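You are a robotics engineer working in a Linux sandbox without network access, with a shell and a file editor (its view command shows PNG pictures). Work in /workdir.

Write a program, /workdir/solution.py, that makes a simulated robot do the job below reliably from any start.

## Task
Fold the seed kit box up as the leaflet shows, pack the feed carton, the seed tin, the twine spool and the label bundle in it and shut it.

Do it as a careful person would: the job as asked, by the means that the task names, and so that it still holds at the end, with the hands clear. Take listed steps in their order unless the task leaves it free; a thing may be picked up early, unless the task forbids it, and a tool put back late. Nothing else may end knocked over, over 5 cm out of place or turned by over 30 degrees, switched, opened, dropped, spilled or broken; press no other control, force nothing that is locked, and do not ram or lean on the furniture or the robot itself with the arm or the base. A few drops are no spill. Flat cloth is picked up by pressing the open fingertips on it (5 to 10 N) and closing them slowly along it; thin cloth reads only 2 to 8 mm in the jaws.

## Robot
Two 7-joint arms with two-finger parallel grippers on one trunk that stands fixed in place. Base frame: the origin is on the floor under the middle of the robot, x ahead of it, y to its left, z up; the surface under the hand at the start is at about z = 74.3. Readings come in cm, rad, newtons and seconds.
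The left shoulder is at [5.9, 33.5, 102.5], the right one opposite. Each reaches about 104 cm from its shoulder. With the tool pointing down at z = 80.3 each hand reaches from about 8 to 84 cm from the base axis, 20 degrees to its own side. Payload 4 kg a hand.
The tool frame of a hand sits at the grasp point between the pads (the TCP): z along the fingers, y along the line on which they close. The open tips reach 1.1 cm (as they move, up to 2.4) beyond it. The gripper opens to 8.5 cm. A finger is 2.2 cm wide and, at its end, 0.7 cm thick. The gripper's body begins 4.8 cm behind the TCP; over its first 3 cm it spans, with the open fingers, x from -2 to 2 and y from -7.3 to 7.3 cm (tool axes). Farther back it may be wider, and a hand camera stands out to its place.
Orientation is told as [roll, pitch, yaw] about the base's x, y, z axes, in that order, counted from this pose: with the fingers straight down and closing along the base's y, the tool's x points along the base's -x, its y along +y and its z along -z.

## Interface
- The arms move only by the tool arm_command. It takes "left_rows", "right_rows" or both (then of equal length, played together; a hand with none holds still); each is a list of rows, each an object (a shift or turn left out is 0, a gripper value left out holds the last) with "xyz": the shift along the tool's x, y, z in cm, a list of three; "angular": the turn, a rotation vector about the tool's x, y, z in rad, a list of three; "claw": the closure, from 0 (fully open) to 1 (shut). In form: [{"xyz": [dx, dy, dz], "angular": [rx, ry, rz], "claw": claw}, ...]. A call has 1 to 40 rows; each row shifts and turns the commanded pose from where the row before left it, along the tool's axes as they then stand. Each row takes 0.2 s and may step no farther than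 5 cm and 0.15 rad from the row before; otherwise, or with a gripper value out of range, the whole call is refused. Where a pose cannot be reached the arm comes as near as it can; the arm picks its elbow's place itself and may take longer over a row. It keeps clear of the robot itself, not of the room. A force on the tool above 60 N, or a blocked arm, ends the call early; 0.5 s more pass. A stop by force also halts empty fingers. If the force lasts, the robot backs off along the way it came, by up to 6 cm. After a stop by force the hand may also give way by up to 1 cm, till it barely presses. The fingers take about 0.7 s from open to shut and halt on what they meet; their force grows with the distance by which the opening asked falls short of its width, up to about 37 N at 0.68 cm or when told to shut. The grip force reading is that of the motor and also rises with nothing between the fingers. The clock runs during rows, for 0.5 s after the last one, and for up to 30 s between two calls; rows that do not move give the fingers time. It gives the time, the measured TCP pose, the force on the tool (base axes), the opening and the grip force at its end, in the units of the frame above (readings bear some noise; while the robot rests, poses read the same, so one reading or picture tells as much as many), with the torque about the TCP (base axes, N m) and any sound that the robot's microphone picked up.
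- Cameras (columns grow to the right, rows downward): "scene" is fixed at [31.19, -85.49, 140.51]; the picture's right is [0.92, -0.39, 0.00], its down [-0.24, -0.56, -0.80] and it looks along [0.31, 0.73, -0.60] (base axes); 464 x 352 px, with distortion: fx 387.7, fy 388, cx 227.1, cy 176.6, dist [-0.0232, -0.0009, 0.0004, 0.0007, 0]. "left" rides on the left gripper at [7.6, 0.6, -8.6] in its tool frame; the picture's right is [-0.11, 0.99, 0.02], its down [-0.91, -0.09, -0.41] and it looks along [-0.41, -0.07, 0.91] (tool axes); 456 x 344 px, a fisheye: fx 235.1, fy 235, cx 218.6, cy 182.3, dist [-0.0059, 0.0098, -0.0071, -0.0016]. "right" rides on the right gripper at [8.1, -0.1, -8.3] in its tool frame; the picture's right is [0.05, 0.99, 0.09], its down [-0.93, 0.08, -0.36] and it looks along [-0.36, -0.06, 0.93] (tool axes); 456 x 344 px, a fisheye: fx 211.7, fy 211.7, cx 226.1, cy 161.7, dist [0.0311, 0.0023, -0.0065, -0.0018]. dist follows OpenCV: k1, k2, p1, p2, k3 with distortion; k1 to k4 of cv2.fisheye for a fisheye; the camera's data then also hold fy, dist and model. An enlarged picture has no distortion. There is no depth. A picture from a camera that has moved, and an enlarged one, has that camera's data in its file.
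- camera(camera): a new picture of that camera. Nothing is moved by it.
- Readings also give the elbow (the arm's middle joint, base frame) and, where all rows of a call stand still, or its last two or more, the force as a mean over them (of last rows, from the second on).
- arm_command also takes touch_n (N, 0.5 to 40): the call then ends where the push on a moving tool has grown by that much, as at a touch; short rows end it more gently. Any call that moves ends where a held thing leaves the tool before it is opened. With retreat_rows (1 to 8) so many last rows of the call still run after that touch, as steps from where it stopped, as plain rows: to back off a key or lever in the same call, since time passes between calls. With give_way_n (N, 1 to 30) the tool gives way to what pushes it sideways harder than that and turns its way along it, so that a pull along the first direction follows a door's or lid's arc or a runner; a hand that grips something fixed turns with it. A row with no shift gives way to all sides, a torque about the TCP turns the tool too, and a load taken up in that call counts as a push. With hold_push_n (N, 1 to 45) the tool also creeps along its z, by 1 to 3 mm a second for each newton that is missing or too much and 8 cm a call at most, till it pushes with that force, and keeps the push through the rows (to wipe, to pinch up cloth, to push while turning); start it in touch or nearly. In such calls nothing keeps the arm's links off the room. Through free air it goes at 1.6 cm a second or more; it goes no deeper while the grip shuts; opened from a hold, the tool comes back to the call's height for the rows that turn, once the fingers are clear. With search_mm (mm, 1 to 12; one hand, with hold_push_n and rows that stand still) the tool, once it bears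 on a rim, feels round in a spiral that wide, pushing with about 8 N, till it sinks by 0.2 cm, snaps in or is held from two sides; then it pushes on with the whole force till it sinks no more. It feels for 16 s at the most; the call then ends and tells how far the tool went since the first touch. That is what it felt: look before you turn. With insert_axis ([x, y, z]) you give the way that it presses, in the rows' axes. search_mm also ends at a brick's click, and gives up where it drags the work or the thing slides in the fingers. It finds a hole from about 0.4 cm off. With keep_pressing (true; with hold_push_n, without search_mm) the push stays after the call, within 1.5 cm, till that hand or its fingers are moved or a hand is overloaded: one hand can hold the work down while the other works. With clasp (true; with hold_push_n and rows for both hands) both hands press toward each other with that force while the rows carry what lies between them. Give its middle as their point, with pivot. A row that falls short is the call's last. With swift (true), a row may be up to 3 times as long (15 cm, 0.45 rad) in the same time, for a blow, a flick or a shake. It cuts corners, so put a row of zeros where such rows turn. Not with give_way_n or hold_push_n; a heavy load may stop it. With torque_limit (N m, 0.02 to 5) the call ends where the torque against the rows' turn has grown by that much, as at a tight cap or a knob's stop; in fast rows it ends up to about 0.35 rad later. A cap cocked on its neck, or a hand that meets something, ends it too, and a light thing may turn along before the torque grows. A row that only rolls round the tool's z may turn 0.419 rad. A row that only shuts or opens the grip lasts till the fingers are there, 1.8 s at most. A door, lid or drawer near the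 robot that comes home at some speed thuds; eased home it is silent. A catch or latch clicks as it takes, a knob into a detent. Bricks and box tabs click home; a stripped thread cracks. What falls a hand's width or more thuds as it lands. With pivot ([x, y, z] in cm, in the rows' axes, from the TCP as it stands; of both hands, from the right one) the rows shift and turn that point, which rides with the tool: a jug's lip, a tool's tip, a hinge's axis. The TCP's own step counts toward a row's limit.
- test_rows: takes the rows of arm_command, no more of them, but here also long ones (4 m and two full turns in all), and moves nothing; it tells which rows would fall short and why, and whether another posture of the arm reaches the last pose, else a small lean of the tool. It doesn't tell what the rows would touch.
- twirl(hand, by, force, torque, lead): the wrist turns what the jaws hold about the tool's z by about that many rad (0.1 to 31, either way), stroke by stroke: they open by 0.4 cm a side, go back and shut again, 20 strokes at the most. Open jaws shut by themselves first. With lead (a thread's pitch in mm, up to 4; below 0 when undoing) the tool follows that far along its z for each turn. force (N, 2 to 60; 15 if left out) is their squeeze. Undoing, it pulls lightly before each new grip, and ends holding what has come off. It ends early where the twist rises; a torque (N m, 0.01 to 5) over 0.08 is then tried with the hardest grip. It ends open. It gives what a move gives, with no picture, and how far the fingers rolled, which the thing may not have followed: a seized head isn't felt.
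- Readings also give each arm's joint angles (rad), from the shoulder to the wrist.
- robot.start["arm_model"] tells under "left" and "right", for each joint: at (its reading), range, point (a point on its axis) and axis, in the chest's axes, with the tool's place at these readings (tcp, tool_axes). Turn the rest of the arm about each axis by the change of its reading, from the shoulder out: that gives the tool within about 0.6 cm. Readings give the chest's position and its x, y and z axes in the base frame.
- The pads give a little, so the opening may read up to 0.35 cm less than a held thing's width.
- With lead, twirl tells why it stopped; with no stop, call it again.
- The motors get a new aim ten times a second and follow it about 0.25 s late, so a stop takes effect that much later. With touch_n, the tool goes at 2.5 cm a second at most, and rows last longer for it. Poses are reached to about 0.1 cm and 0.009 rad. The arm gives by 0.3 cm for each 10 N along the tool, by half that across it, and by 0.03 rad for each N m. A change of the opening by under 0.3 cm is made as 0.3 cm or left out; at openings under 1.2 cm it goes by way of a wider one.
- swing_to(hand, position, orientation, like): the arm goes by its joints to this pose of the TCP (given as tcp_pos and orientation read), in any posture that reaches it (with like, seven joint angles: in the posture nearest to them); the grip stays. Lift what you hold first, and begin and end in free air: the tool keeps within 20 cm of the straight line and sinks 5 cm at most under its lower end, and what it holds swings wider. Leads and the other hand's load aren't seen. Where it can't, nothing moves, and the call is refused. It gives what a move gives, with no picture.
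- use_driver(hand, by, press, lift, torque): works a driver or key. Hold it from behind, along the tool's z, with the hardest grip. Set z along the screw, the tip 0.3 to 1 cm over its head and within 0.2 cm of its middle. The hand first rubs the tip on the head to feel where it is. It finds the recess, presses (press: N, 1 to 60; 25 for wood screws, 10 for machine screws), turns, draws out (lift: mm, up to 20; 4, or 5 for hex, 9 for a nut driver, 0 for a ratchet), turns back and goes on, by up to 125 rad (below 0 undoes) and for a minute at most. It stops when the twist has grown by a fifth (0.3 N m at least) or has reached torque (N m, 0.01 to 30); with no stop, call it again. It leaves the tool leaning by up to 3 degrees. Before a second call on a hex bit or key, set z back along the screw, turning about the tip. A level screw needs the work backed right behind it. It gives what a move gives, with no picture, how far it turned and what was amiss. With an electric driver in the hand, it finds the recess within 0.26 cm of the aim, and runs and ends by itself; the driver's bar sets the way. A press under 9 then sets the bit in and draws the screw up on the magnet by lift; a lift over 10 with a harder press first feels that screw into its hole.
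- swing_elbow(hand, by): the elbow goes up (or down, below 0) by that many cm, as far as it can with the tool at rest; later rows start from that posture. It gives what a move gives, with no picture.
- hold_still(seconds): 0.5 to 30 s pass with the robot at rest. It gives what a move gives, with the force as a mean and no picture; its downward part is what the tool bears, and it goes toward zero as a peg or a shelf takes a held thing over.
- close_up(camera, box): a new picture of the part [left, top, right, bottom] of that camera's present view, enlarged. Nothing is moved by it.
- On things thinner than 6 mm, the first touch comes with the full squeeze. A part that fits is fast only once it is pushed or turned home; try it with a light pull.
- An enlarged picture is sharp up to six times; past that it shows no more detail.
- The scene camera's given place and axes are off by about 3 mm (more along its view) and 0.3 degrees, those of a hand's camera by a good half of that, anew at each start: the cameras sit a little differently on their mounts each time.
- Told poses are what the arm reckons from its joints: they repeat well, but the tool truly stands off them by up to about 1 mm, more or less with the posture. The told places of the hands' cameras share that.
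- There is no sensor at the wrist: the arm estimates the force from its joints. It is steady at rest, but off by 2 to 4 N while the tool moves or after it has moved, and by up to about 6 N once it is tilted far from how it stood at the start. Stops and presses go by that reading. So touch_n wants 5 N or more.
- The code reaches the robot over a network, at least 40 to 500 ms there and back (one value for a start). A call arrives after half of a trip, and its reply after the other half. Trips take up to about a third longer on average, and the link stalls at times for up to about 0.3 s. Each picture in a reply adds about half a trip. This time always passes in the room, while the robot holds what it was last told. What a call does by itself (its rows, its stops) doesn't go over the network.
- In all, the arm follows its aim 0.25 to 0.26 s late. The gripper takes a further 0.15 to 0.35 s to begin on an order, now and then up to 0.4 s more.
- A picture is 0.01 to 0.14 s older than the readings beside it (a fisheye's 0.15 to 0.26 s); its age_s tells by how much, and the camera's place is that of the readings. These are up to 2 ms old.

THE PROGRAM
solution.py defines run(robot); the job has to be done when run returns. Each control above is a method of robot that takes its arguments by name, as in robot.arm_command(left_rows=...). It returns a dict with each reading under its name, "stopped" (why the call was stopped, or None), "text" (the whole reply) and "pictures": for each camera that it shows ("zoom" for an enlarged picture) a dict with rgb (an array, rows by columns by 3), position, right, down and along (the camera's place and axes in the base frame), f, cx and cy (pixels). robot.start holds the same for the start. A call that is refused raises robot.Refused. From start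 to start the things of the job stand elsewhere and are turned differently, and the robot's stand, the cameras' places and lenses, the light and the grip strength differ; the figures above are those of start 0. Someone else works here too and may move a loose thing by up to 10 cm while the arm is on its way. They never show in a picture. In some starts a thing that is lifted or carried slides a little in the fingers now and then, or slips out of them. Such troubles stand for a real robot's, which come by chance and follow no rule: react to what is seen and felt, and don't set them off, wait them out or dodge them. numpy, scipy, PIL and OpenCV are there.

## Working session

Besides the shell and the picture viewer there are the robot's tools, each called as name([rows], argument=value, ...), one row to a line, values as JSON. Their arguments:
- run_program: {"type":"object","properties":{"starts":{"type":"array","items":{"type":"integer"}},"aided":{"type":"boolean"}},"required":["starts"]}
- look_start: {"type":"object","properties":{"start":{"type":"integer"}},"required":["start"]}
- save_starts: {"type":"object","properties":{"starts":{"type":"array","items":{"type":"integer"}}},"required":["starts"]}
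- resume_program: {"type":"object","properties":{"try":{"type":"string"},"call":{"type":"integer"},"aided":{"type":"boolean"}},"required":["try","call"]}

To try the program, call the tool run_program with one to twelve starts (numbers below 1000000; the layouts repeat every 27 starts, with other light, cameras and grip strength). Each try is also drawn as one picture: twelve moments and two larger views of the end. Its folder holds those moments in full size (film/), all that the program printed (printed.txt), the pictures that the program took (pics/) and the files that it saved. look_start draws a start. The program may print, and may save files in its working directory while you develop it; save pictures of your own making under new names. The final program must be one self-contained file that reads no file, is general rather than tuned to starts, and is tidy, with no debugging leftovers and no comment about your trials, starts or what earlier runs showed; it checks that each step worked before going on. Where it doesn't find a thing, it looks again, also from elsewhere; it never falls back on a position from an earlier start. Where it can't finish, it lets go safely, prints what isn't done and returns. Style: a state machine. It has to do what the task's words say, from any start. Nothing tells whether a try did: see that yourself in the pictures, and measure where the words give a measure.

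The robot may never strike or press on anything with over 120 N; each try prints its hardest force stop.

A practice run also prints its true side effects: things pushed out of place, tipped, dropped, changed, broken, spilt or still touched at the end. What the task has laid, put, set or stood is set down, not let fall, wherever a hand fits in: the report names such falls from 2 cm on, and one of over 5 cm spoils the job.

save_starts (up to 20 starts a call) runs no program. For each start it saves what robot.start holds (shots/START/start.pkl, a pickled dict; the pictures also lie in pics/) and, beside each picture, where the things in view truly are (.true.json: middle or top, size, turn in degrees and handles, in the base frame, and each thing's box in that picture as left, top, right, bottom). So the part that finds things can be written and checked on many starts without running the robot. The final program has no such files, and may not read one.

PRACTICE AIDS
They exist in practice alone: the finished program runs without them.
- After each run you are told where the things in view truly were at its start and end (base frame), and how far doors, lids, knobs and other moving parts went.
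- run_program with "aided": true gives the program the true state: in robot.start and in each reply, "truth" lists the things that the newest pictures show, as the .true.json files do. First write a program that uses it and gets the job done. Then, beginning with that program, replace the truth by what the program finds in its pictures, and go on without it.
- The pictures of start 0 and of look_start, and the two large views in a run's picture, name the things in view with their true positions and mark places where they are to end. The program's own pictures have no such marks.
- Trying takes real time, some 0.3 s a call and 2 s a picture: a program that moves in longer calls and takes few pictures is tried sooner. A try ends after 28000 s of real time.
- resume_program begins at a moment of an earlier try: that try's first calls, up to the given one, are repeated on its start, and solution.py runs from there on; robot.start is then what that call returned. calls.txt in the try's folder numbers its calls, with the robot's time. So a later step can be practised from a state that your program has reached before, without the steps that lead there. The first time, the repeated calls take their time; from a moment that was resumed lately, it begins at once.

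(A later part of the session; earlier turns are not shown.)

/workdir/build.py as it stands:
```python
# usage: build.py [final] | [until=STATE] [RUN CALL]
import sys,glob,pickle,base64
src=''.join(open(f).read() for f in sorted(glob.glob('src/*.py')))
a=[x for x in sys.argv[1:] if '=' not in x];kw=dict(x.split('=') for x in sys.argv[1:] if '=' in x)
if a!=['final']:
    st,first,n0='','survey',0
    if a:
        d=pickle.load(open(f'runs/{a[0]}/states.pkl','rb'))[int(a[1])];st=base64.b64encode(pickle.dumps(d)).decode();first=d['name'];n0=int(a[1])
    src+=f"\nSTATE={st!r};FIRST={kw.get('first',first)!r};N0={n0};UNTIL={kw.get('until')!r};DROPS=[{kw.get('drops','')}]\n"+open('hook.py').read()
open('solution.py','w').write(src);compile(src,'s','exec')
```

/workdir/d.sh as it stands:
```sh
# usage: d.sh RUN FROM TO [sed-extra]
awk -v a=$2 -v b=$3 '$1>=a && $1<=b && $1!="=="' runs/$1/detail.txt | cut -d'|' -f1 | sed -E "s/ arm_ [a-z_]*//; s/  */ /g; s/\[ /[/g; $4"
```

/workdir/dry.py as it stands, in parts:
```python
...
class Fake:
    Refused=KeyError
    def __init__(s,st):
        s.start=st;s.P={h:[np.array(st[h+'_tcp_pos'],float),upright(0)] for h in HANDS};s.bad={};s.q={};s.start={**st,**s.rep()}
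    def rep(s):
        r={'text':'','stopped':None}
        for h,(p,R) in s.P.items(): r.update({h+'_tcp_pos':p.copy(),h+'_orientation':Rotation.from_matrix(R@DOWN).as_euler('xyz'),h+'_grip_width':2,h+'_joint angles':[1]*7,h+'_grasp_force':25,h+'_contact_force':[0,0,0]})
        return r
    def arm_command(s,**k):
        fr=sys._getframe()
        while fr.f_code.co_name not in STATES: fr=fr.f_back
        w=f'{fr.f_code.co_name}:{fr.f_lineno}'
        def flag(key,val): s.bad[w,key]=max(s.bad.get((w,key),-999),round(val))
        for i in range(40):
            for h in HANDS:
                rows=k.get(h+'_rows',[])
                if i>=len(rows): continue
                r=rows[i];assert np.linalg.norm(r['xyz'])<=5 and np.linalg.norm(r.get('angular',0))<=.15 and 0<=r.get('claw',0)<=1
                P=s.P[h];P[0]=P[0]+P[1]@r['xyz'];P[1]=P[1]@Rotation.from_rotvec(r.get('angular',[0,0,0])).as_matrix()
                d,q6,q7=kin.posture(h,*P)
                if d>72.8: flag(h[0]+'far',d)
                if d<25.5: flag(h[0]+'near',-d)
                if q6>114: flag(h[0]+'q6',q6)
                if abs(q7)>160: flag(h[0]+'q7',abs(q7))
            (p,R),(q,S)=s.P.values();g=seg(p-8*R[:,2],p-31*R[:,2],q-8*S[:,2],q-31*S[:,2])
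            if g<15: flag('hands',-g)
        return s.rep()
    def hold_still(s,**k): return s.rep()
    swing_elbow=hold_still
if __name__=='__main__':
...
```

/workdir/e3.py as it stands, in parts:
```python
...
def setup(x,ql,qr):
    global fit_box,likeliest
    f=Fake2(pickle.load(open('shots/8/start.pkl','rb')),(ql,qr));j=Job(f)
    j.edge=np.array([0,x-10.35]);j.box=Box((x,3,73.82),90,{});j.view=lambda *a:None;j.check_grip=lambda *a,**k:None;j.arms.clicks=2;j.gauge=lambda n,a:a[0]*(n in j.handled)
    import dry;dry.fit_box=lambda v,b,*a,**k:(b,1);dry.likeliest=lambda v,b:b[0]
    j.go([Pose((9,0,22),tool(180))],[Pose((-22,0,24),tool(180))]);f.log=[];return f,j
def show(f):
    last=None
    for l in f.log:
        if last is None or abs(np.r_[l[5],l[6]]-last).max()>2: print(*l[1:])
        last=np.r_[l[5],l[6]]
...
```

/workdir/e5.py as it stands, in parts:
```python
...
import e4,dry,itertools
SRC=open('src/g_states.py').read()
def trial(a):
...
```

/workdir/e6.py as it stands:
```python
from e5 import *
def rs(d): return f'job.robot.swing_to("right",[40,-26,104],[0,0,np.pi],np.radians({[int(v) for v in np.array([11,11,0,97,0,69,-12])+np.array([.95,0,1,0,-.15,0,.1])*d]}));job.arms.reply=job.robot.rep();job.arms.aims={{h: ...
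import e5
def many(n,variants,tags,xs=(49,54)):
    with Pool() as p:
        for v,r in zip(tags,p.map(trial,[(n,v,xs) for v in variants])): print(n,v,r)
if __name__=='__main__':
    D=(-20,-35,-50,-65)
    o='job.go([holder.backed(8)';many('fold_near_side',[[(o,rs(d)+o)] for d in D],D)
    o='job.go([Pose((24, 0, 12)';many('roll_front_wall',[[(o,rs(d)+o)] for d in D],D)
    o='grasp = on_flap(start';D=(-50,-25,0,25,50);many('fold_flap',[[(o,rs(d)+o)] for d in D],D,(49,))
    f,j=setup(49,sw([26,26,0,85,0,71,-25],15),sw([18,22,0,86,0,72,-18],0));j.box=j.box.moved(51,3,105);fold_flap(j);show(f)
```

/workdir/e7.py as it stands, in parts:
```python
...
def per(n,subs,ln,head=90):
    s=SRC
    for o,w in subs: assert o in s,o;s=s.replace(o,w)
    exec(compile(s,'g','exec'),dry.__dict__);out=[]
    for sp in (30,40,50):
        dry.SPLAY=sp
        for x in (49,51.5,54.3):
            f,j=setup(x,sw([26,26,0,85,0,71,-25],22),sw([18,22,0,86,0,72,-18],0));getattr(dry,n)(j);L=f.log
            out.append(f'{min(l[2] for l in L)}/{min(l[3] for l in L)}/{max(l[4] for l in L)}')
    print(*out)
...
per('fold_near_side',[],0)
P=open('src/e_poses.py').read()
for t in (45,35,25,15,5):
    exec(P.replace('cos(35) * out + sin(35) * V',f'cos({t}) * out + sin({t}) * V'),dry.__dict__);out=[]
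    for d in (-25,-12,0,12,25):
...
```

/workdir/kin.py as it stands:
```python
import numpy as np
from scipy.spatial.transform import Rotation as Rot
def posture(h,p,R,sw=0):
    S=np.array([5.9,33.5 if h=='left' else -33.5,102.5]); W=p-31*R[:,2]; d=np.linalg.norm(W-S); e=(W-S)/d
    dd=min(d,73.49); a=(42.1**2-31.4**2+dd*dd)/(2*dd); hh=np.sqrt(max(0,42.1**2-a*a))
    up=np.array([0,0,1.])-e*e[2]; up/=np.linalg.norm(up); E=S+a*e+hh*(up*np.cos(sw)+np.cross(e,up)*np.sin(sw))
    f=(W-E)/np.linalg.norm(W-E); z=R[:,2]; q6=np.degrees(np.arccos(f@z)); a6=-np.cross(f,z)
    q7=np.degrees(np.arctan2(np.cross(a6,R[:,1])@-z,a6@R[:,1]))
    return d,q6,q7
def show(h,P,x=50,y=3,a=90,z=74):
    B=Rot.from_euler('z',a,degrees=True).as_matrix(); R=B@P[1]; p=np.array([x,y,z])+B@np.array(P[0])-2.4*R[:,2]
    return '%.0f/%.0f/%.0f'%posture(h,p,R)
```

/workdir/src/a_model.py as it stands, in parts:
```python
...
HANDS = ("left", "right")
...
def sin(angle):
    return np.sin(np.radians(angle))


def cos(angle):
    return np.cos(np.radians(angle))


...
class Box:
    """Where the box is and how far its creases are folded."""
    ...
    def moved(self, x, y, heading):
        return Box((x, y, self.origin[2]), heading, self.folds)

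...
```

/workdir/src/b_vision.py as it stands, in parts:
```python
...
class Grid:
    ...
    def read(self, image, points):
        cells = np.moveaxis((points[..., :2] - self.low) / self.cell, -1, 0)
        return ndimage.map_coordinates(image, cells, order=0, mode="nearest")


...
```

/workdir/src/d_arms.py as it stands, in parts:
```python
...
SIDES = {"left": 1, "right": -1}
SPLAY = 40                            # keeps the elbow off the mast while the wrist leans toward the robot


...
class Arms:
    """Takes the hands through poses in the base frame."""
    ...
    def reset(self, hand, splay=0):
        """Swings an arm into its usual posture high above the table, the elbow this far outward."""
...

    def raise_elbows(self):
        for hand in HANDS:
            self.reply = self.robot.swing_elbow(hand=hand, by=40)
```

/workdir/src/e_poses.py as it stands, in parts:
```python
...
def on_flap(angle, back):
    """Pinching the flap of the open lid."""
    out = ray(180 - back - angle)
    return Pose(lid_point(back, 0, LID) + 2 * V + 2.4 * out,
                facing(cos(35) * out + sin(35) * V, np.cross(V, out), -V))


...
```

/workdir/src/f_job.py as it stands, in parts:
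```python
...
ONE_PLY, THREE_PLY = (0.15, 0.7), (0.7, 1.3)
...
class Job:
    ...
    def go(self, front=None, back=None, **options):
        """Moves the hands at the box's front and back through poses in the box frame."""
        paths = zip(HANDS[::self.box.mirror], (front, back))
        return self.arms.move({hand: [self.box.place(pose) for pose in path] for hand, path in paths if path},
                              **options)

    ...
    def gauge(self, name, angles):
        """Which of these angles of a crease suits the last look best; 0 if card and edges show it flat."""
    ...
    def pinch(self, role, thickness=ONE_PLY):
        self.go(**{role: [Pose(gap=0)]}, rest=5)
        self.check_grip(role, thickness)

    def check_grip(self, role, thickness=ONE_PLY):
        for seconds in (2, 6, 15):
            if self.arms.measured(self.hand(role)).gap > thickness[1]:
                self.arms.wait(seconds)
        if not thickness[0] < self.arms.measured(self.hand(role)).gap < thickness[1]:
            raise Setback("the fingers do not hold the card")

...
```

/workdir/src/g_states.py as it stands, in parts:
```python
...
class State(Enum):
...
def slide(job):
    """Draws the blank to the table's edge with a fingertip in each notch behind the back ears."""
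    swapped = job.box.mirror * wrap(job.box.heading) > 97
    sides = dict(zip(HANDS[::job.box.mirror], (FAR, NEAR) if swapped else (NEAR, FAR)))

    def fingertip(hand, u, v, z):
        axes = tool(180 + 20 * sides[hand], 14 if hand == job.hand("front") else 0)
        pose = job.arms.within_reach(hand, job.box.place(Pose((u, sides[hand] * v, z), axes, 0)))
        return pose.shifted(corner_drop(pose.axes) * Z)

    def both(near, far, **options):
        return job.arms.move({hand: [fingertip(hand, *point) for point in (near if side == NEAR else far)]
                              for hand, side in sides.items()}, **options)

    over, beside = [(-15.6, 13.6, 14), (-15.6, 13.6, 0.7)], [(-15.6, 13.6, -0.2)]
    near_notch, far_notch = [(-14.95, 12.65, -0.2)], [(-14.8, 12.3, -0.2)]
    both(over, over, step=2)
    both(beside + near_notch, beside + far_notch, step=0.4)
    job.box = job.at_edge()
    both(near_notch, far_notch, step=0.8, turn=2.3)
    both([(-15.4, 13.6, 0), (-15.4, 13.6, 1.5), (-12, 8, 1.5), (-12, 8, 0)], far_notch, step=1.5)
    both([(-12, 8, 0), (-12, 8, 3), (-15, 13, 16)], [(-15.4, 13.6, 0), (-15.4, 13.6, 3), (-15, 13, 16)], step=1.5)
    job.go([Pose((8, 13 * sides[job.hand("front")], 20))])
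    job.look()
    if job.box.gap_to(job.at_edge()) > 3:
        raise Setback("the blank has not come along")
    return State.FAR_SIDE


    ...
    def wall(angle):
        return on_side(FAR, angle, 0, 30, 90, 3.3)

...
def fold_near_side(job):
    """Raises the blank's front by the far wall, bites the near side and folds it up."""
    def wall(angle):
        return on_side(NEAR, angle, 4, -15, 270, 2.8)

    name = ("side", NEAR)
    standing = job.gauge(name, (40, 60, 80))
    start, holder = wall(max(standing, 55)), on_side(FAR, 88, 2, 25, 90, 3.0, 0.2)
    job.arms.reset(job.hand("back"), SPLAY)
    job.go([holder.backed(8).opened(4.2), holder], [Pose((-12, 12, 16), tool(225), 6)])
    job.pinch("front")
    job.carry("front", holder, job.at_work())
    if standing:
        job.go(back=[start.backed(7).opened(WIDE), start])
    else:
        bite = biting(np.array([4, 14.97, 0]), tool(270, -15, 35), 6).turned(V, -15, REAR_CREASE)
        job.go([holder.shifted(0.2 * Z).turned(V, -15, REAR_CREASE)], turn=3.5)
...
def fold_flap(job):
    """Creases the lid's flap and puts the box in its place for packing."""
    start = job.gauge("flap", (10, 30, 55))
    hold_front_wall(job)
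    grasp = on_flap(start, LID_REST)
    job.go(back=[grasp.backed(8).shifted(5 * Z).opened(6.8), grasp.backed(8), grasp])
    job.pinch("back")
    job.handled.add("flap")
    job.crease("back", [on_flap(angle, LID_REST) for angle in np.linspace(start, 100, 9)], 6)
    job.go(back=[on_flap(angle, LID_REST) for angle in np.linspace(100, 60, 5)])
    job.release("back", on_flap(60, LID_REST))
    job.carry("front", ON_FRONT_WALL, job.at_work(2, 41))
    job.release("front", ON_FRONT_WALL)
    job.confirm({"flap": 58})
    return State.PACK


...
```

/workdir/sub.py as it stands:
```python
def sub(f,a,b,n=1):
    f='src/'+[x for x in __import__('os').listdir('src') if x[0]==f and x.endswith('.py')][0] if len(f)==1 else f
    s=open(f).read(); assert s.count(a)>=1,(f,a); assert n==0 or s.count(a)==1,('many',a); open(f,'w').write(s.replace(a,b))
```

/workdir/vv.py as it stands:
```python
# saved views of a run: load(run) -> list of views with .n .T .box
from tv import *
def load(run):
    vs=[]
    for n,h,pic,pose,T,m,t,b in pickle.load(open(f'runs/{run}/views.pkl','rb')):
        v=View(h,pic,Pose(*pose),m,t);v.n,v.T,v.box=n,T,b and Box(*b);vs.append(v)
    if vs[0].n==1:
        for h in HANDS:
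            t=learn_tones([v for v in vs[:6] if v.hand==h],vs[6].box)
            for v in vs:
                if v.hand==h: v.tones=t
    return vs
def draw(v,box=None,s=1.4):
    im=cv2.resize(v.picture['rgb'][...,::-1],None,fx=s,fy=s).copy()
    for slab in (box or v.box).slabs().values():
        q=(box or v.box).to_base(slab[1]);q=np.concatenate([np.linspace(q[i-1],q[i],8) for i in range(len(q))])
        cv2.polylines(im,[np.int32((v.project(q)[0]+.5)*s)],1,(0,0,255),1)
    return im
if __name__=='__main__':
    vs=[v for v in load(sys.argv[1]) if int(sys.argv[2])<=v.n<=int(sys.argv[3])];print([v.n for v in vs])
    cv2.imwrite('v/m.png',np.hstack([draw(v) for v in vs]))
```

```bash
cd /workdir && python3 - <<'E'
from sub import sub
sub('d','''    def raise_elbows(self):''','''    def splay_elbows(self):
        """Keeps the arms off the mast and off each other in the moves that follow."""
        for hand in HANDS:
            self.reset(hand, 40)

    def raise_elbows(self):''')
sub('d','''SPLAY = 40                            # keeps the elbow off the mast while the wrist leans toward the robot
''','')
s=open('src/g_states.py').read().replace('job.arms.reset(job.hand("back"), SPLAY)','job.arms.splay_elbows()');open('src/g_states.py','w').write(s)
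sub('g','''    start = job.gauge("flap", (10, 30, 55))
''','''    start = job.gauge("flap", (10, 30, 55))
    job.arms.splay_elbows()
''')
sub('g','''    both(over, over, step=2)''','''    job.arms.splay_elbows()
    both(over, over, step=2)''')
E
cat > e8.py <<'E'
from e6 import *
def res(f): L=f.log;return f'{min(l[2] for l in L)}/{min(l[3] for l in L)}/{max(l[4] for l in L)}'
def splay(sp): dry.Arms.splay_elbows=lambda a:[a.reset(h,sp) for h in HANDS]
P=open('src/e_poses.py').read()
for t in (35,25,20,15):
    exec(P.replace('cos(35) * out + sin(35) * V',f'cos({t}) * out + sin({t}) * V'),dry.__dict__);out=[]
    for sp in (20,30,40,50):
        splay(sp);f,j=setup(49,sw([26,26,0,85,0,71,-25],15),sw([18,22,0,86,0,72,-18],0));j.box=j.box.moved(51,3,105);dry.fold_flap(j);out.append(res(f))
        if t==20 and sp==40: show(f)
    print('flap',t,*out)
for s in range(20):
    out=[]
    for sp in (-10,25,40):
        splay(sp);f,j=setup(49,sw([26,26,0,85,0,71,-25],15),sw([18,22,0,86,0,72,-18],0));j.box=Box(dry.L[s][0],dry.L[s][1],{});j.edge=dry.L[s][2];dry.slide(j);out.append(res(f))
    print(s,*out,end=' ;  ')
E
python3 e8.py
```

```text
flap 35 35/23/122 33/23/130 10/23/96 10/23/91
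flap 25 16/18/77 17/18/74 18/18/71 21/18/69
296 35 38 65 [ 11  45 -26  97  27  44 -65] [-24   9 -41 100   6  73 -19]
298 35 40 65 [ 11  45 -26  97  27  44 -65] [-47  55 -44  97 -28  48  41]
301 26 15 65 [ 11  45 -26  97  27  44 -65] [ 63  42  26 104  47  48 -54]
302 26 15 65 [ 11  45 -26  97  27  44 -65] [ 20  23   1 110  15  28 -15]
303 35 31 65 [ 11  45 -26  97  27  44 -65] [ 20  13   0 107  13  40 -13]
304 35 31 63 [  8  47 -30  95  31  47 -52] [ 20  13   0 107  13  40 -13]
305 35 32 51 [  6  41 -35  91  26  57 -48] [ 20  13   0 107  13  40 -13]
306 35 31 65 [ -7  41 -61  81  35  79  36] [  4  25 -19  85   8  72  65]
306 35 31 58 [  2  33 -38  81  21  73 -42] [ 17  23   0  85   0  72 -17]
flap 20 21/16/72 23/15/69 26/15/65 29/15/69
flap 15 25/13/69 28/13/65 30/13/65 32/13/69
0 26/16/73 31/20/82 32/21/92 ;  1 26/14/67 30/17/87 31/18/97 ;  2 29/18/76 34/20/64 35/20/57 ;  3 28/18/66 33/21/74 34/21/82 ;  4 31/17/71 35/19/57 35/19/54 ;  5 22/20/84 25/21/103 26/21/112 ;  6 28/18/65 31/20/58 32/20/67 ;  7 26/19/67 31/21/78 32/21/87 ;  8 25/20/71 28/21/90 29/21/100 ;  9 30/13/66 33/17/79 34/18/88 ;  10 27/17/75 31/21/95 32/21/104 ;  11 30/18/75 34/20/62 35/20/54 ;  12 28/16/70 33/20/76 34/21/86 ;  13 27/19/65 31/21/79 32/21/89 ;  14 29/16/68 33/18/77 34/19/87 ;  15 29/12/70 33/14/85 34/15/94 ;  16 30/19/74 33/20/64 34/20/61 ;  17 28/19/66 33/21/72 34/21/82 ;  18 25/20/82 31/21/102 32/21/110 ;  19 31/19/71 33/20/60 34/20/64 ;  
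```

```bash
cd /workdir && python3 - <<'E'
from sub import sub
sub('e','cos(35) * out + sin(35) * V','cos(24) * out + sin(24) * V')
E
./d.sh 058_start46 45 52; ./d.sh 058_start46 89 95; echo; ./d.sh 058_start8 67 74; echo;  grep fold_far runs/058_start10/detail.txt | head -6 | cut -d'|' -f1
```

```text
45:1120 l [-0.2 -12.2 5.1] F[1 3 -3] w8.53 g0 r [-3. 14.2 0.6] F[2 -1 0] w0.0 g19 err [0.05 -0.15] 0.2 t0 
46:1122 l [-0.2 -12.2 5.1] F[1 3 -3] w8.53 g0 r [-2.9 14.2 -0.8] F[2 0 2] w0.0 g20 err [0.06 0.15] 0.2 t14 Rs-4 
47:1123 l [-0.1 -12.2 5.2] F[1 0 -2] w1.87 g7 r [-2.9 14.2 -0.8] F[1 1 2] w0.0 g20 err [0.07 0.25] 0.2 t12 Ls12 Rs-5 
48:1124 l [-0.1 -12.2 5.1] F[-1 3 -2] w1.87 g7 r [-20. -0. 13.9] F[3 -1 0] w0.0 g19 err [0.07 0.35] 0.2 t12 Ls12 Rs-5 
49:1125 l [-0.2 -12.2 5.1] F[1 4 -4] w0.81 g11 r [-20. -0. 13.9] F[3 -1 0] w0.0 g20 err [0.05 -0.15] 0.2 t8 Ls38 Rs-5 
50 hold fold_far_side:1125 l [-0.2 -12.2 5.1] F[1 4 -4] w0.81 g11 r [-20. -0. 13.9] F[3 -1 0] w0.0 g19 err [0.05 -0.15] 0.2 t8 Ls38 Rs-5 
51 hold fold_far_side:1125 l [-0.2 -12.2 5.1] F[1 4 -4] w0.75 g10 r [-20. -0. 13.9] F[3 -1 0] w0.0 g20 err [0.05 -0.15] 0.2 t8 Ls39 Rs-5 
52 hold fold_far_side:1125 l [-0.2 -12.2 5.1] F[1 4 -4] w0.75 g10 r [-20. -0. 13.9] F[3 -1 0] w0.0 g19 err [0.05 -0.25] 0.2 t8 Ls40 Rs-5 
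89:1120 l [-0.1 -12.2 4.7] F[0 3 -1] w8.53 g0 r [-3. 14.1 0.8] F[3 -1 -1] w0.0 g20 err [-0.05 -0.19] -0.4 t0 Ls21 Rs-1 
90:1122 l [-0. -12.2 4.7] F[0 3 -2] w8.53 g0 r [-3. 14.1 -1. ] F[2 -2 3] w0.0 g20 err [-0.26 -0.48] -1.4 t13 Ls21 Rs-3 
91:1123 l [-0. -12.1 4.8] F[1 3 -1] w1.61 g2 r [-3. 14.1 -0.9] F[2 -2 3] w0.0 g20 err [-0.27 -0.58] -1.4 t11 Ls26 Rs-4 
92:1124 l [-0. -12.2 4.8] F[1 3 -1] w1.61 g2 r [-20. -0.1 14. ] F[4 -1 0] w0.0 g20 err [-0.27 -0.58] -1.4 t11 Ls26 Rs-4 
93:1125 l [0. -12.2 4.7] F[1 3 -2] w0.44 g5 r [-20. -0.1 14. ] F[4 -1 0] w0.0 g20 err [-0.31 -1.28] -1.4 t9 Ls47 Rs-4 
94:1127 l [0. -9.6 3.7] F[-2 2 -1] w0.36 g5 r [-20. -0.1 14. ] F[2 0 -1] w0.0 g20 err [-0.53 0.14] 0.6 t5 Ls83 Rs-4 
95:1128 l [-0.1 -9.5 3.6] F[0 4 -2] w0.36 g4 r [-18.6 8.5 14. ] F[1 0 -1] w0.0 g21 err [-0.6 0.2] 0.0 t3 Ls85 Rs-4 

67:1120 l [0.1 -12.3 5.1] F[0 -2 1] w8.53 g0 r [-3. 14.1 0.7] F[2 1 2] w0.0 g24 err [-0.07 -0.06] -0.3 t0 
68:1122 l [0.1 -12.3 5. ] F[0 1 1] w8.53 g0 r [-3. 14.1 -1. ] F[1 2 4] w0.0 g23 err [-0.08 0.24] -0.3 t14 Rs-2 
69:1123 l [0.1 -12.3 5. ] F[0 -1 0] w1.79 g7 r [-2.9 14.1 -0.9] F[1 3 4] w0.0 g23 err [-0.09 0.44] -0.3 t13 Ls10 Rs-4 
70:1124 l [0.1 -12.2 5. ] F[-1 1 0] w1.77 g7 r [-20. -0.1 14. ] F[1 2 0] w0.0 g24 err [-0.09 0.54] -0.3 t12 Ls11 Rs-4 
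71:1125 l [0.1 -12.2 5. ] F[-1 0 2] w0.83 g11 r [-19.9 -0. 14. ] F[1 1 0] w0.0 g23 err [0.02 0.14] -0.3 t8 Ls36 Rs-4 
72 hold fold_far_side:1125 l [0.1 -12.2 5. ] F[-1 0 2] w0.83 g11 r [-19.9 -0. 14. ] F[1 1 0] w0.0 g23 err [0.02 0.14] -0.3 t8 Ls36 Rs-4 
73 hold fold_far_side:1125 l [0.1 -12.2 5. ] F[-1 0 2] w0.81 g11 r [-19.9 -0. 14. ] F[1 1 0] w0.0 g23 err [0.02 0.14] -0.3 t8 Ls36 Rs-4 
74 hold fold_far_side:1125 l [0.1 -12.2 5. ] F[-1 0 2] w0.81 g10 r [-19.9 -0. 14. ] F[1 1 0] w0.0 g24 err [0.02 0.14] -0.3 t8 Ls36 Rs-4 

45 arm_ fold_far_side:1120 l [  0.  -12.    4.8] F[1 1 2] w8.51 g0 r [-3.  14.2  0.7] F[1 1 1] w0.0 g23 err [-0.01 -0.01] 0.5 t0 Rs-1  
46 arm_ fold_far_side:1122 l [ -0.  -12.    4.7] F[1 0 2] w8.51 g0 r [-3.  14.3 -1.2] F[ 0 -1  2] w0.0 g23 err [-0.04  0.49] 0.5 t15 Rs-2  
47 arm_ fold_far_side:1123 l [  0.  -12.    4.8] F[ 1 -2  3] w1.87 g8 r [-3.  14.2 -1.1] F[0 0 2] w0.0 g22 err [-0.04  0.59] 0.5 t12 Ls12 Rs-4  
48 arm_ fold_far_side:1124 l [  0.  -12.    4.8] F[1 1 2] w1.84 g8 r [-19.9  -0.1  14. ] F[ 0  1 -1] w0.0 g23 err [0.06 0.6 ] 0.5 t12 Ls12 Rs-4  
49 arm_ fold_far_side:1125 l [  0.  -12.    4.8] F[1 1 2] w0.36 g12 r [-19.9  -0.   13.9] F[ 0  2 -1] w0.0 g22 err [ 0.22 -0.39] -0.5 t6 Ls51 Rs-4  
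50 arm_ fold_far_side:1127 l [ 0.1 -9.5  3.9] F[-1  1  3] w0.32 g12 r [-20.   -0.1  13.9] F[-1  1 -1] w0.0 g22 err [0.17 0.31] -0.5 t1 Ls88 Rs-4  
```

```bash
cd /workdir && cat p.sh pk.py; python3 pk.py 058_start8 311 335 "twine spool"; python3 pk.py 058_start16 316 340 "label bundle"; python3 pk.py 058_start18 290 315 "label bundle"
```

```text
./d.sh $1 $2 $3 's/Ls.*//; s/ err.*//' | grep -v -E "swin|hold" | sed -E 's/ ?[lr] \[[^]]* (2[1-9]|3[0-9])\.[0-9 ]*\] F\[[^]]*\] w[.0-9]* g[0-9]*//g' | awk 'NF>1' | cut -c1-100
# pk.py RUN FROM TO NAME: hover views + truth of one item
from vv import *
vs=[v for v in load(sys.argv[1]) if int(sys.argv[2])<=v.n<=int(sys.argv[3]) and 9<v.pose.tip[2]-v.box.origin[2]<15];n=[k for k in KINDS if sys.argv[4] in k][0]
for v in vs:
    s=find_item(n,[v],v.box,v.pose.tip+(6,0,0));t=v.T[n]
    print(v.n,v.box.from_base(np.array(t['centre'])).round(1),f"t{t['tilt']}",s and (round(s.misfit,2),v.box.from_base(s.foot).round(1),round(s.across),round(s.width,1),s.on_edge))
ims=[draw(v,s=1) for v in vs[:8]]
while len(ims)%4: ims.append(ims[0]*0)
cv2.imwrite('v/m.png',np.vstack([np.hstack(ims[i:i+4]) for i in range(0,len(ims),4)]))
313 [ 19.4 -22.5   1. ] t0 (np.float64(0.01), array([ 19.4, -22.5,  -0. ]), -47, np.float64(4.7), False)
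334 [ 12.4 -18.7   1. ] t0 (np.float64(0.03), array([ 12.4, -18.7,  -0. ]), -65, np.float64(4.7), False)
318 [-42.2 -13.3   0.9] t0 (np.float64(0.05), array([-42.1, -13.2,   0. ]), -83, np.float64(2.1), False)
339 [-42.8  -4.6   0.9] t0 (np.float64(0.04), array([-42.7,  -5. ,   0. ]), -83, np.float64(2.1), False)
292 [39.1 -3.6  0.8] t0 (np.float64(0.05), array([39.1, -3.6,  0. ]), -76, np.float64(2.0), False)
313 [46.9 -2.9  0.8] t0 (np.float64(0.12), array([46.6, -3. ,  0. ]), -80, np.float64(2.4), False)
```

```bash
cd /workdir && python3 - <<'E'
from sub import sub
sub('f','ONE_PLY, THREE_PLY = (0.15, 0.7), (0.7, 1.3)','ONE_PLY, ASKEW, THREE_PLY = (0.15, 0.7), (0.15, 1.2), (0.7, 1.3)      # openings of jaws that hold card')
sub('g','''    job.pinch("front")
    job.handled.add(name)
    job.go([wall(angle) for angle in np.linspace(max(standing, 60), 90, 3)], step=1)
''','''    job.pinch("front", ASKEW)
    job.handled.add(name)
    job.go([wall(angle) for angle in np.linspace(max(standing, 60), 90, 3)], step=1)
    job.check_grip("front", ASKEW)
''')
sub('g','''    job.pinch("back")
    job.handled.add(name)''','''    job.pinch("back", ASKEW)
    job.handled.add(name)''')
E
sed -i 's/    swing_elbow=hold_still/    swing_elbow=hold_still\n    def swing_to(s,hand,position,orientation,like):\n        s.P[hand]=[np.array(position,float),Rotation.from_euler("xyz",orientation).as_matrix()@DOWN];return s.rep()/' dry.py; python3 dry.py 0 5 7 12 | cut -c1-300; python3 build.py
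```

```text
0 seed [57. 21.]>[64. 24.] |
5 label[ 44. -35.]>[ 48. -39.] |
7 twine[49. 35.]>[49. 36.] label[67. 27.]>[70. 29.] |
12 feed [ 67. -35.]>[ 67. -37.] |
```

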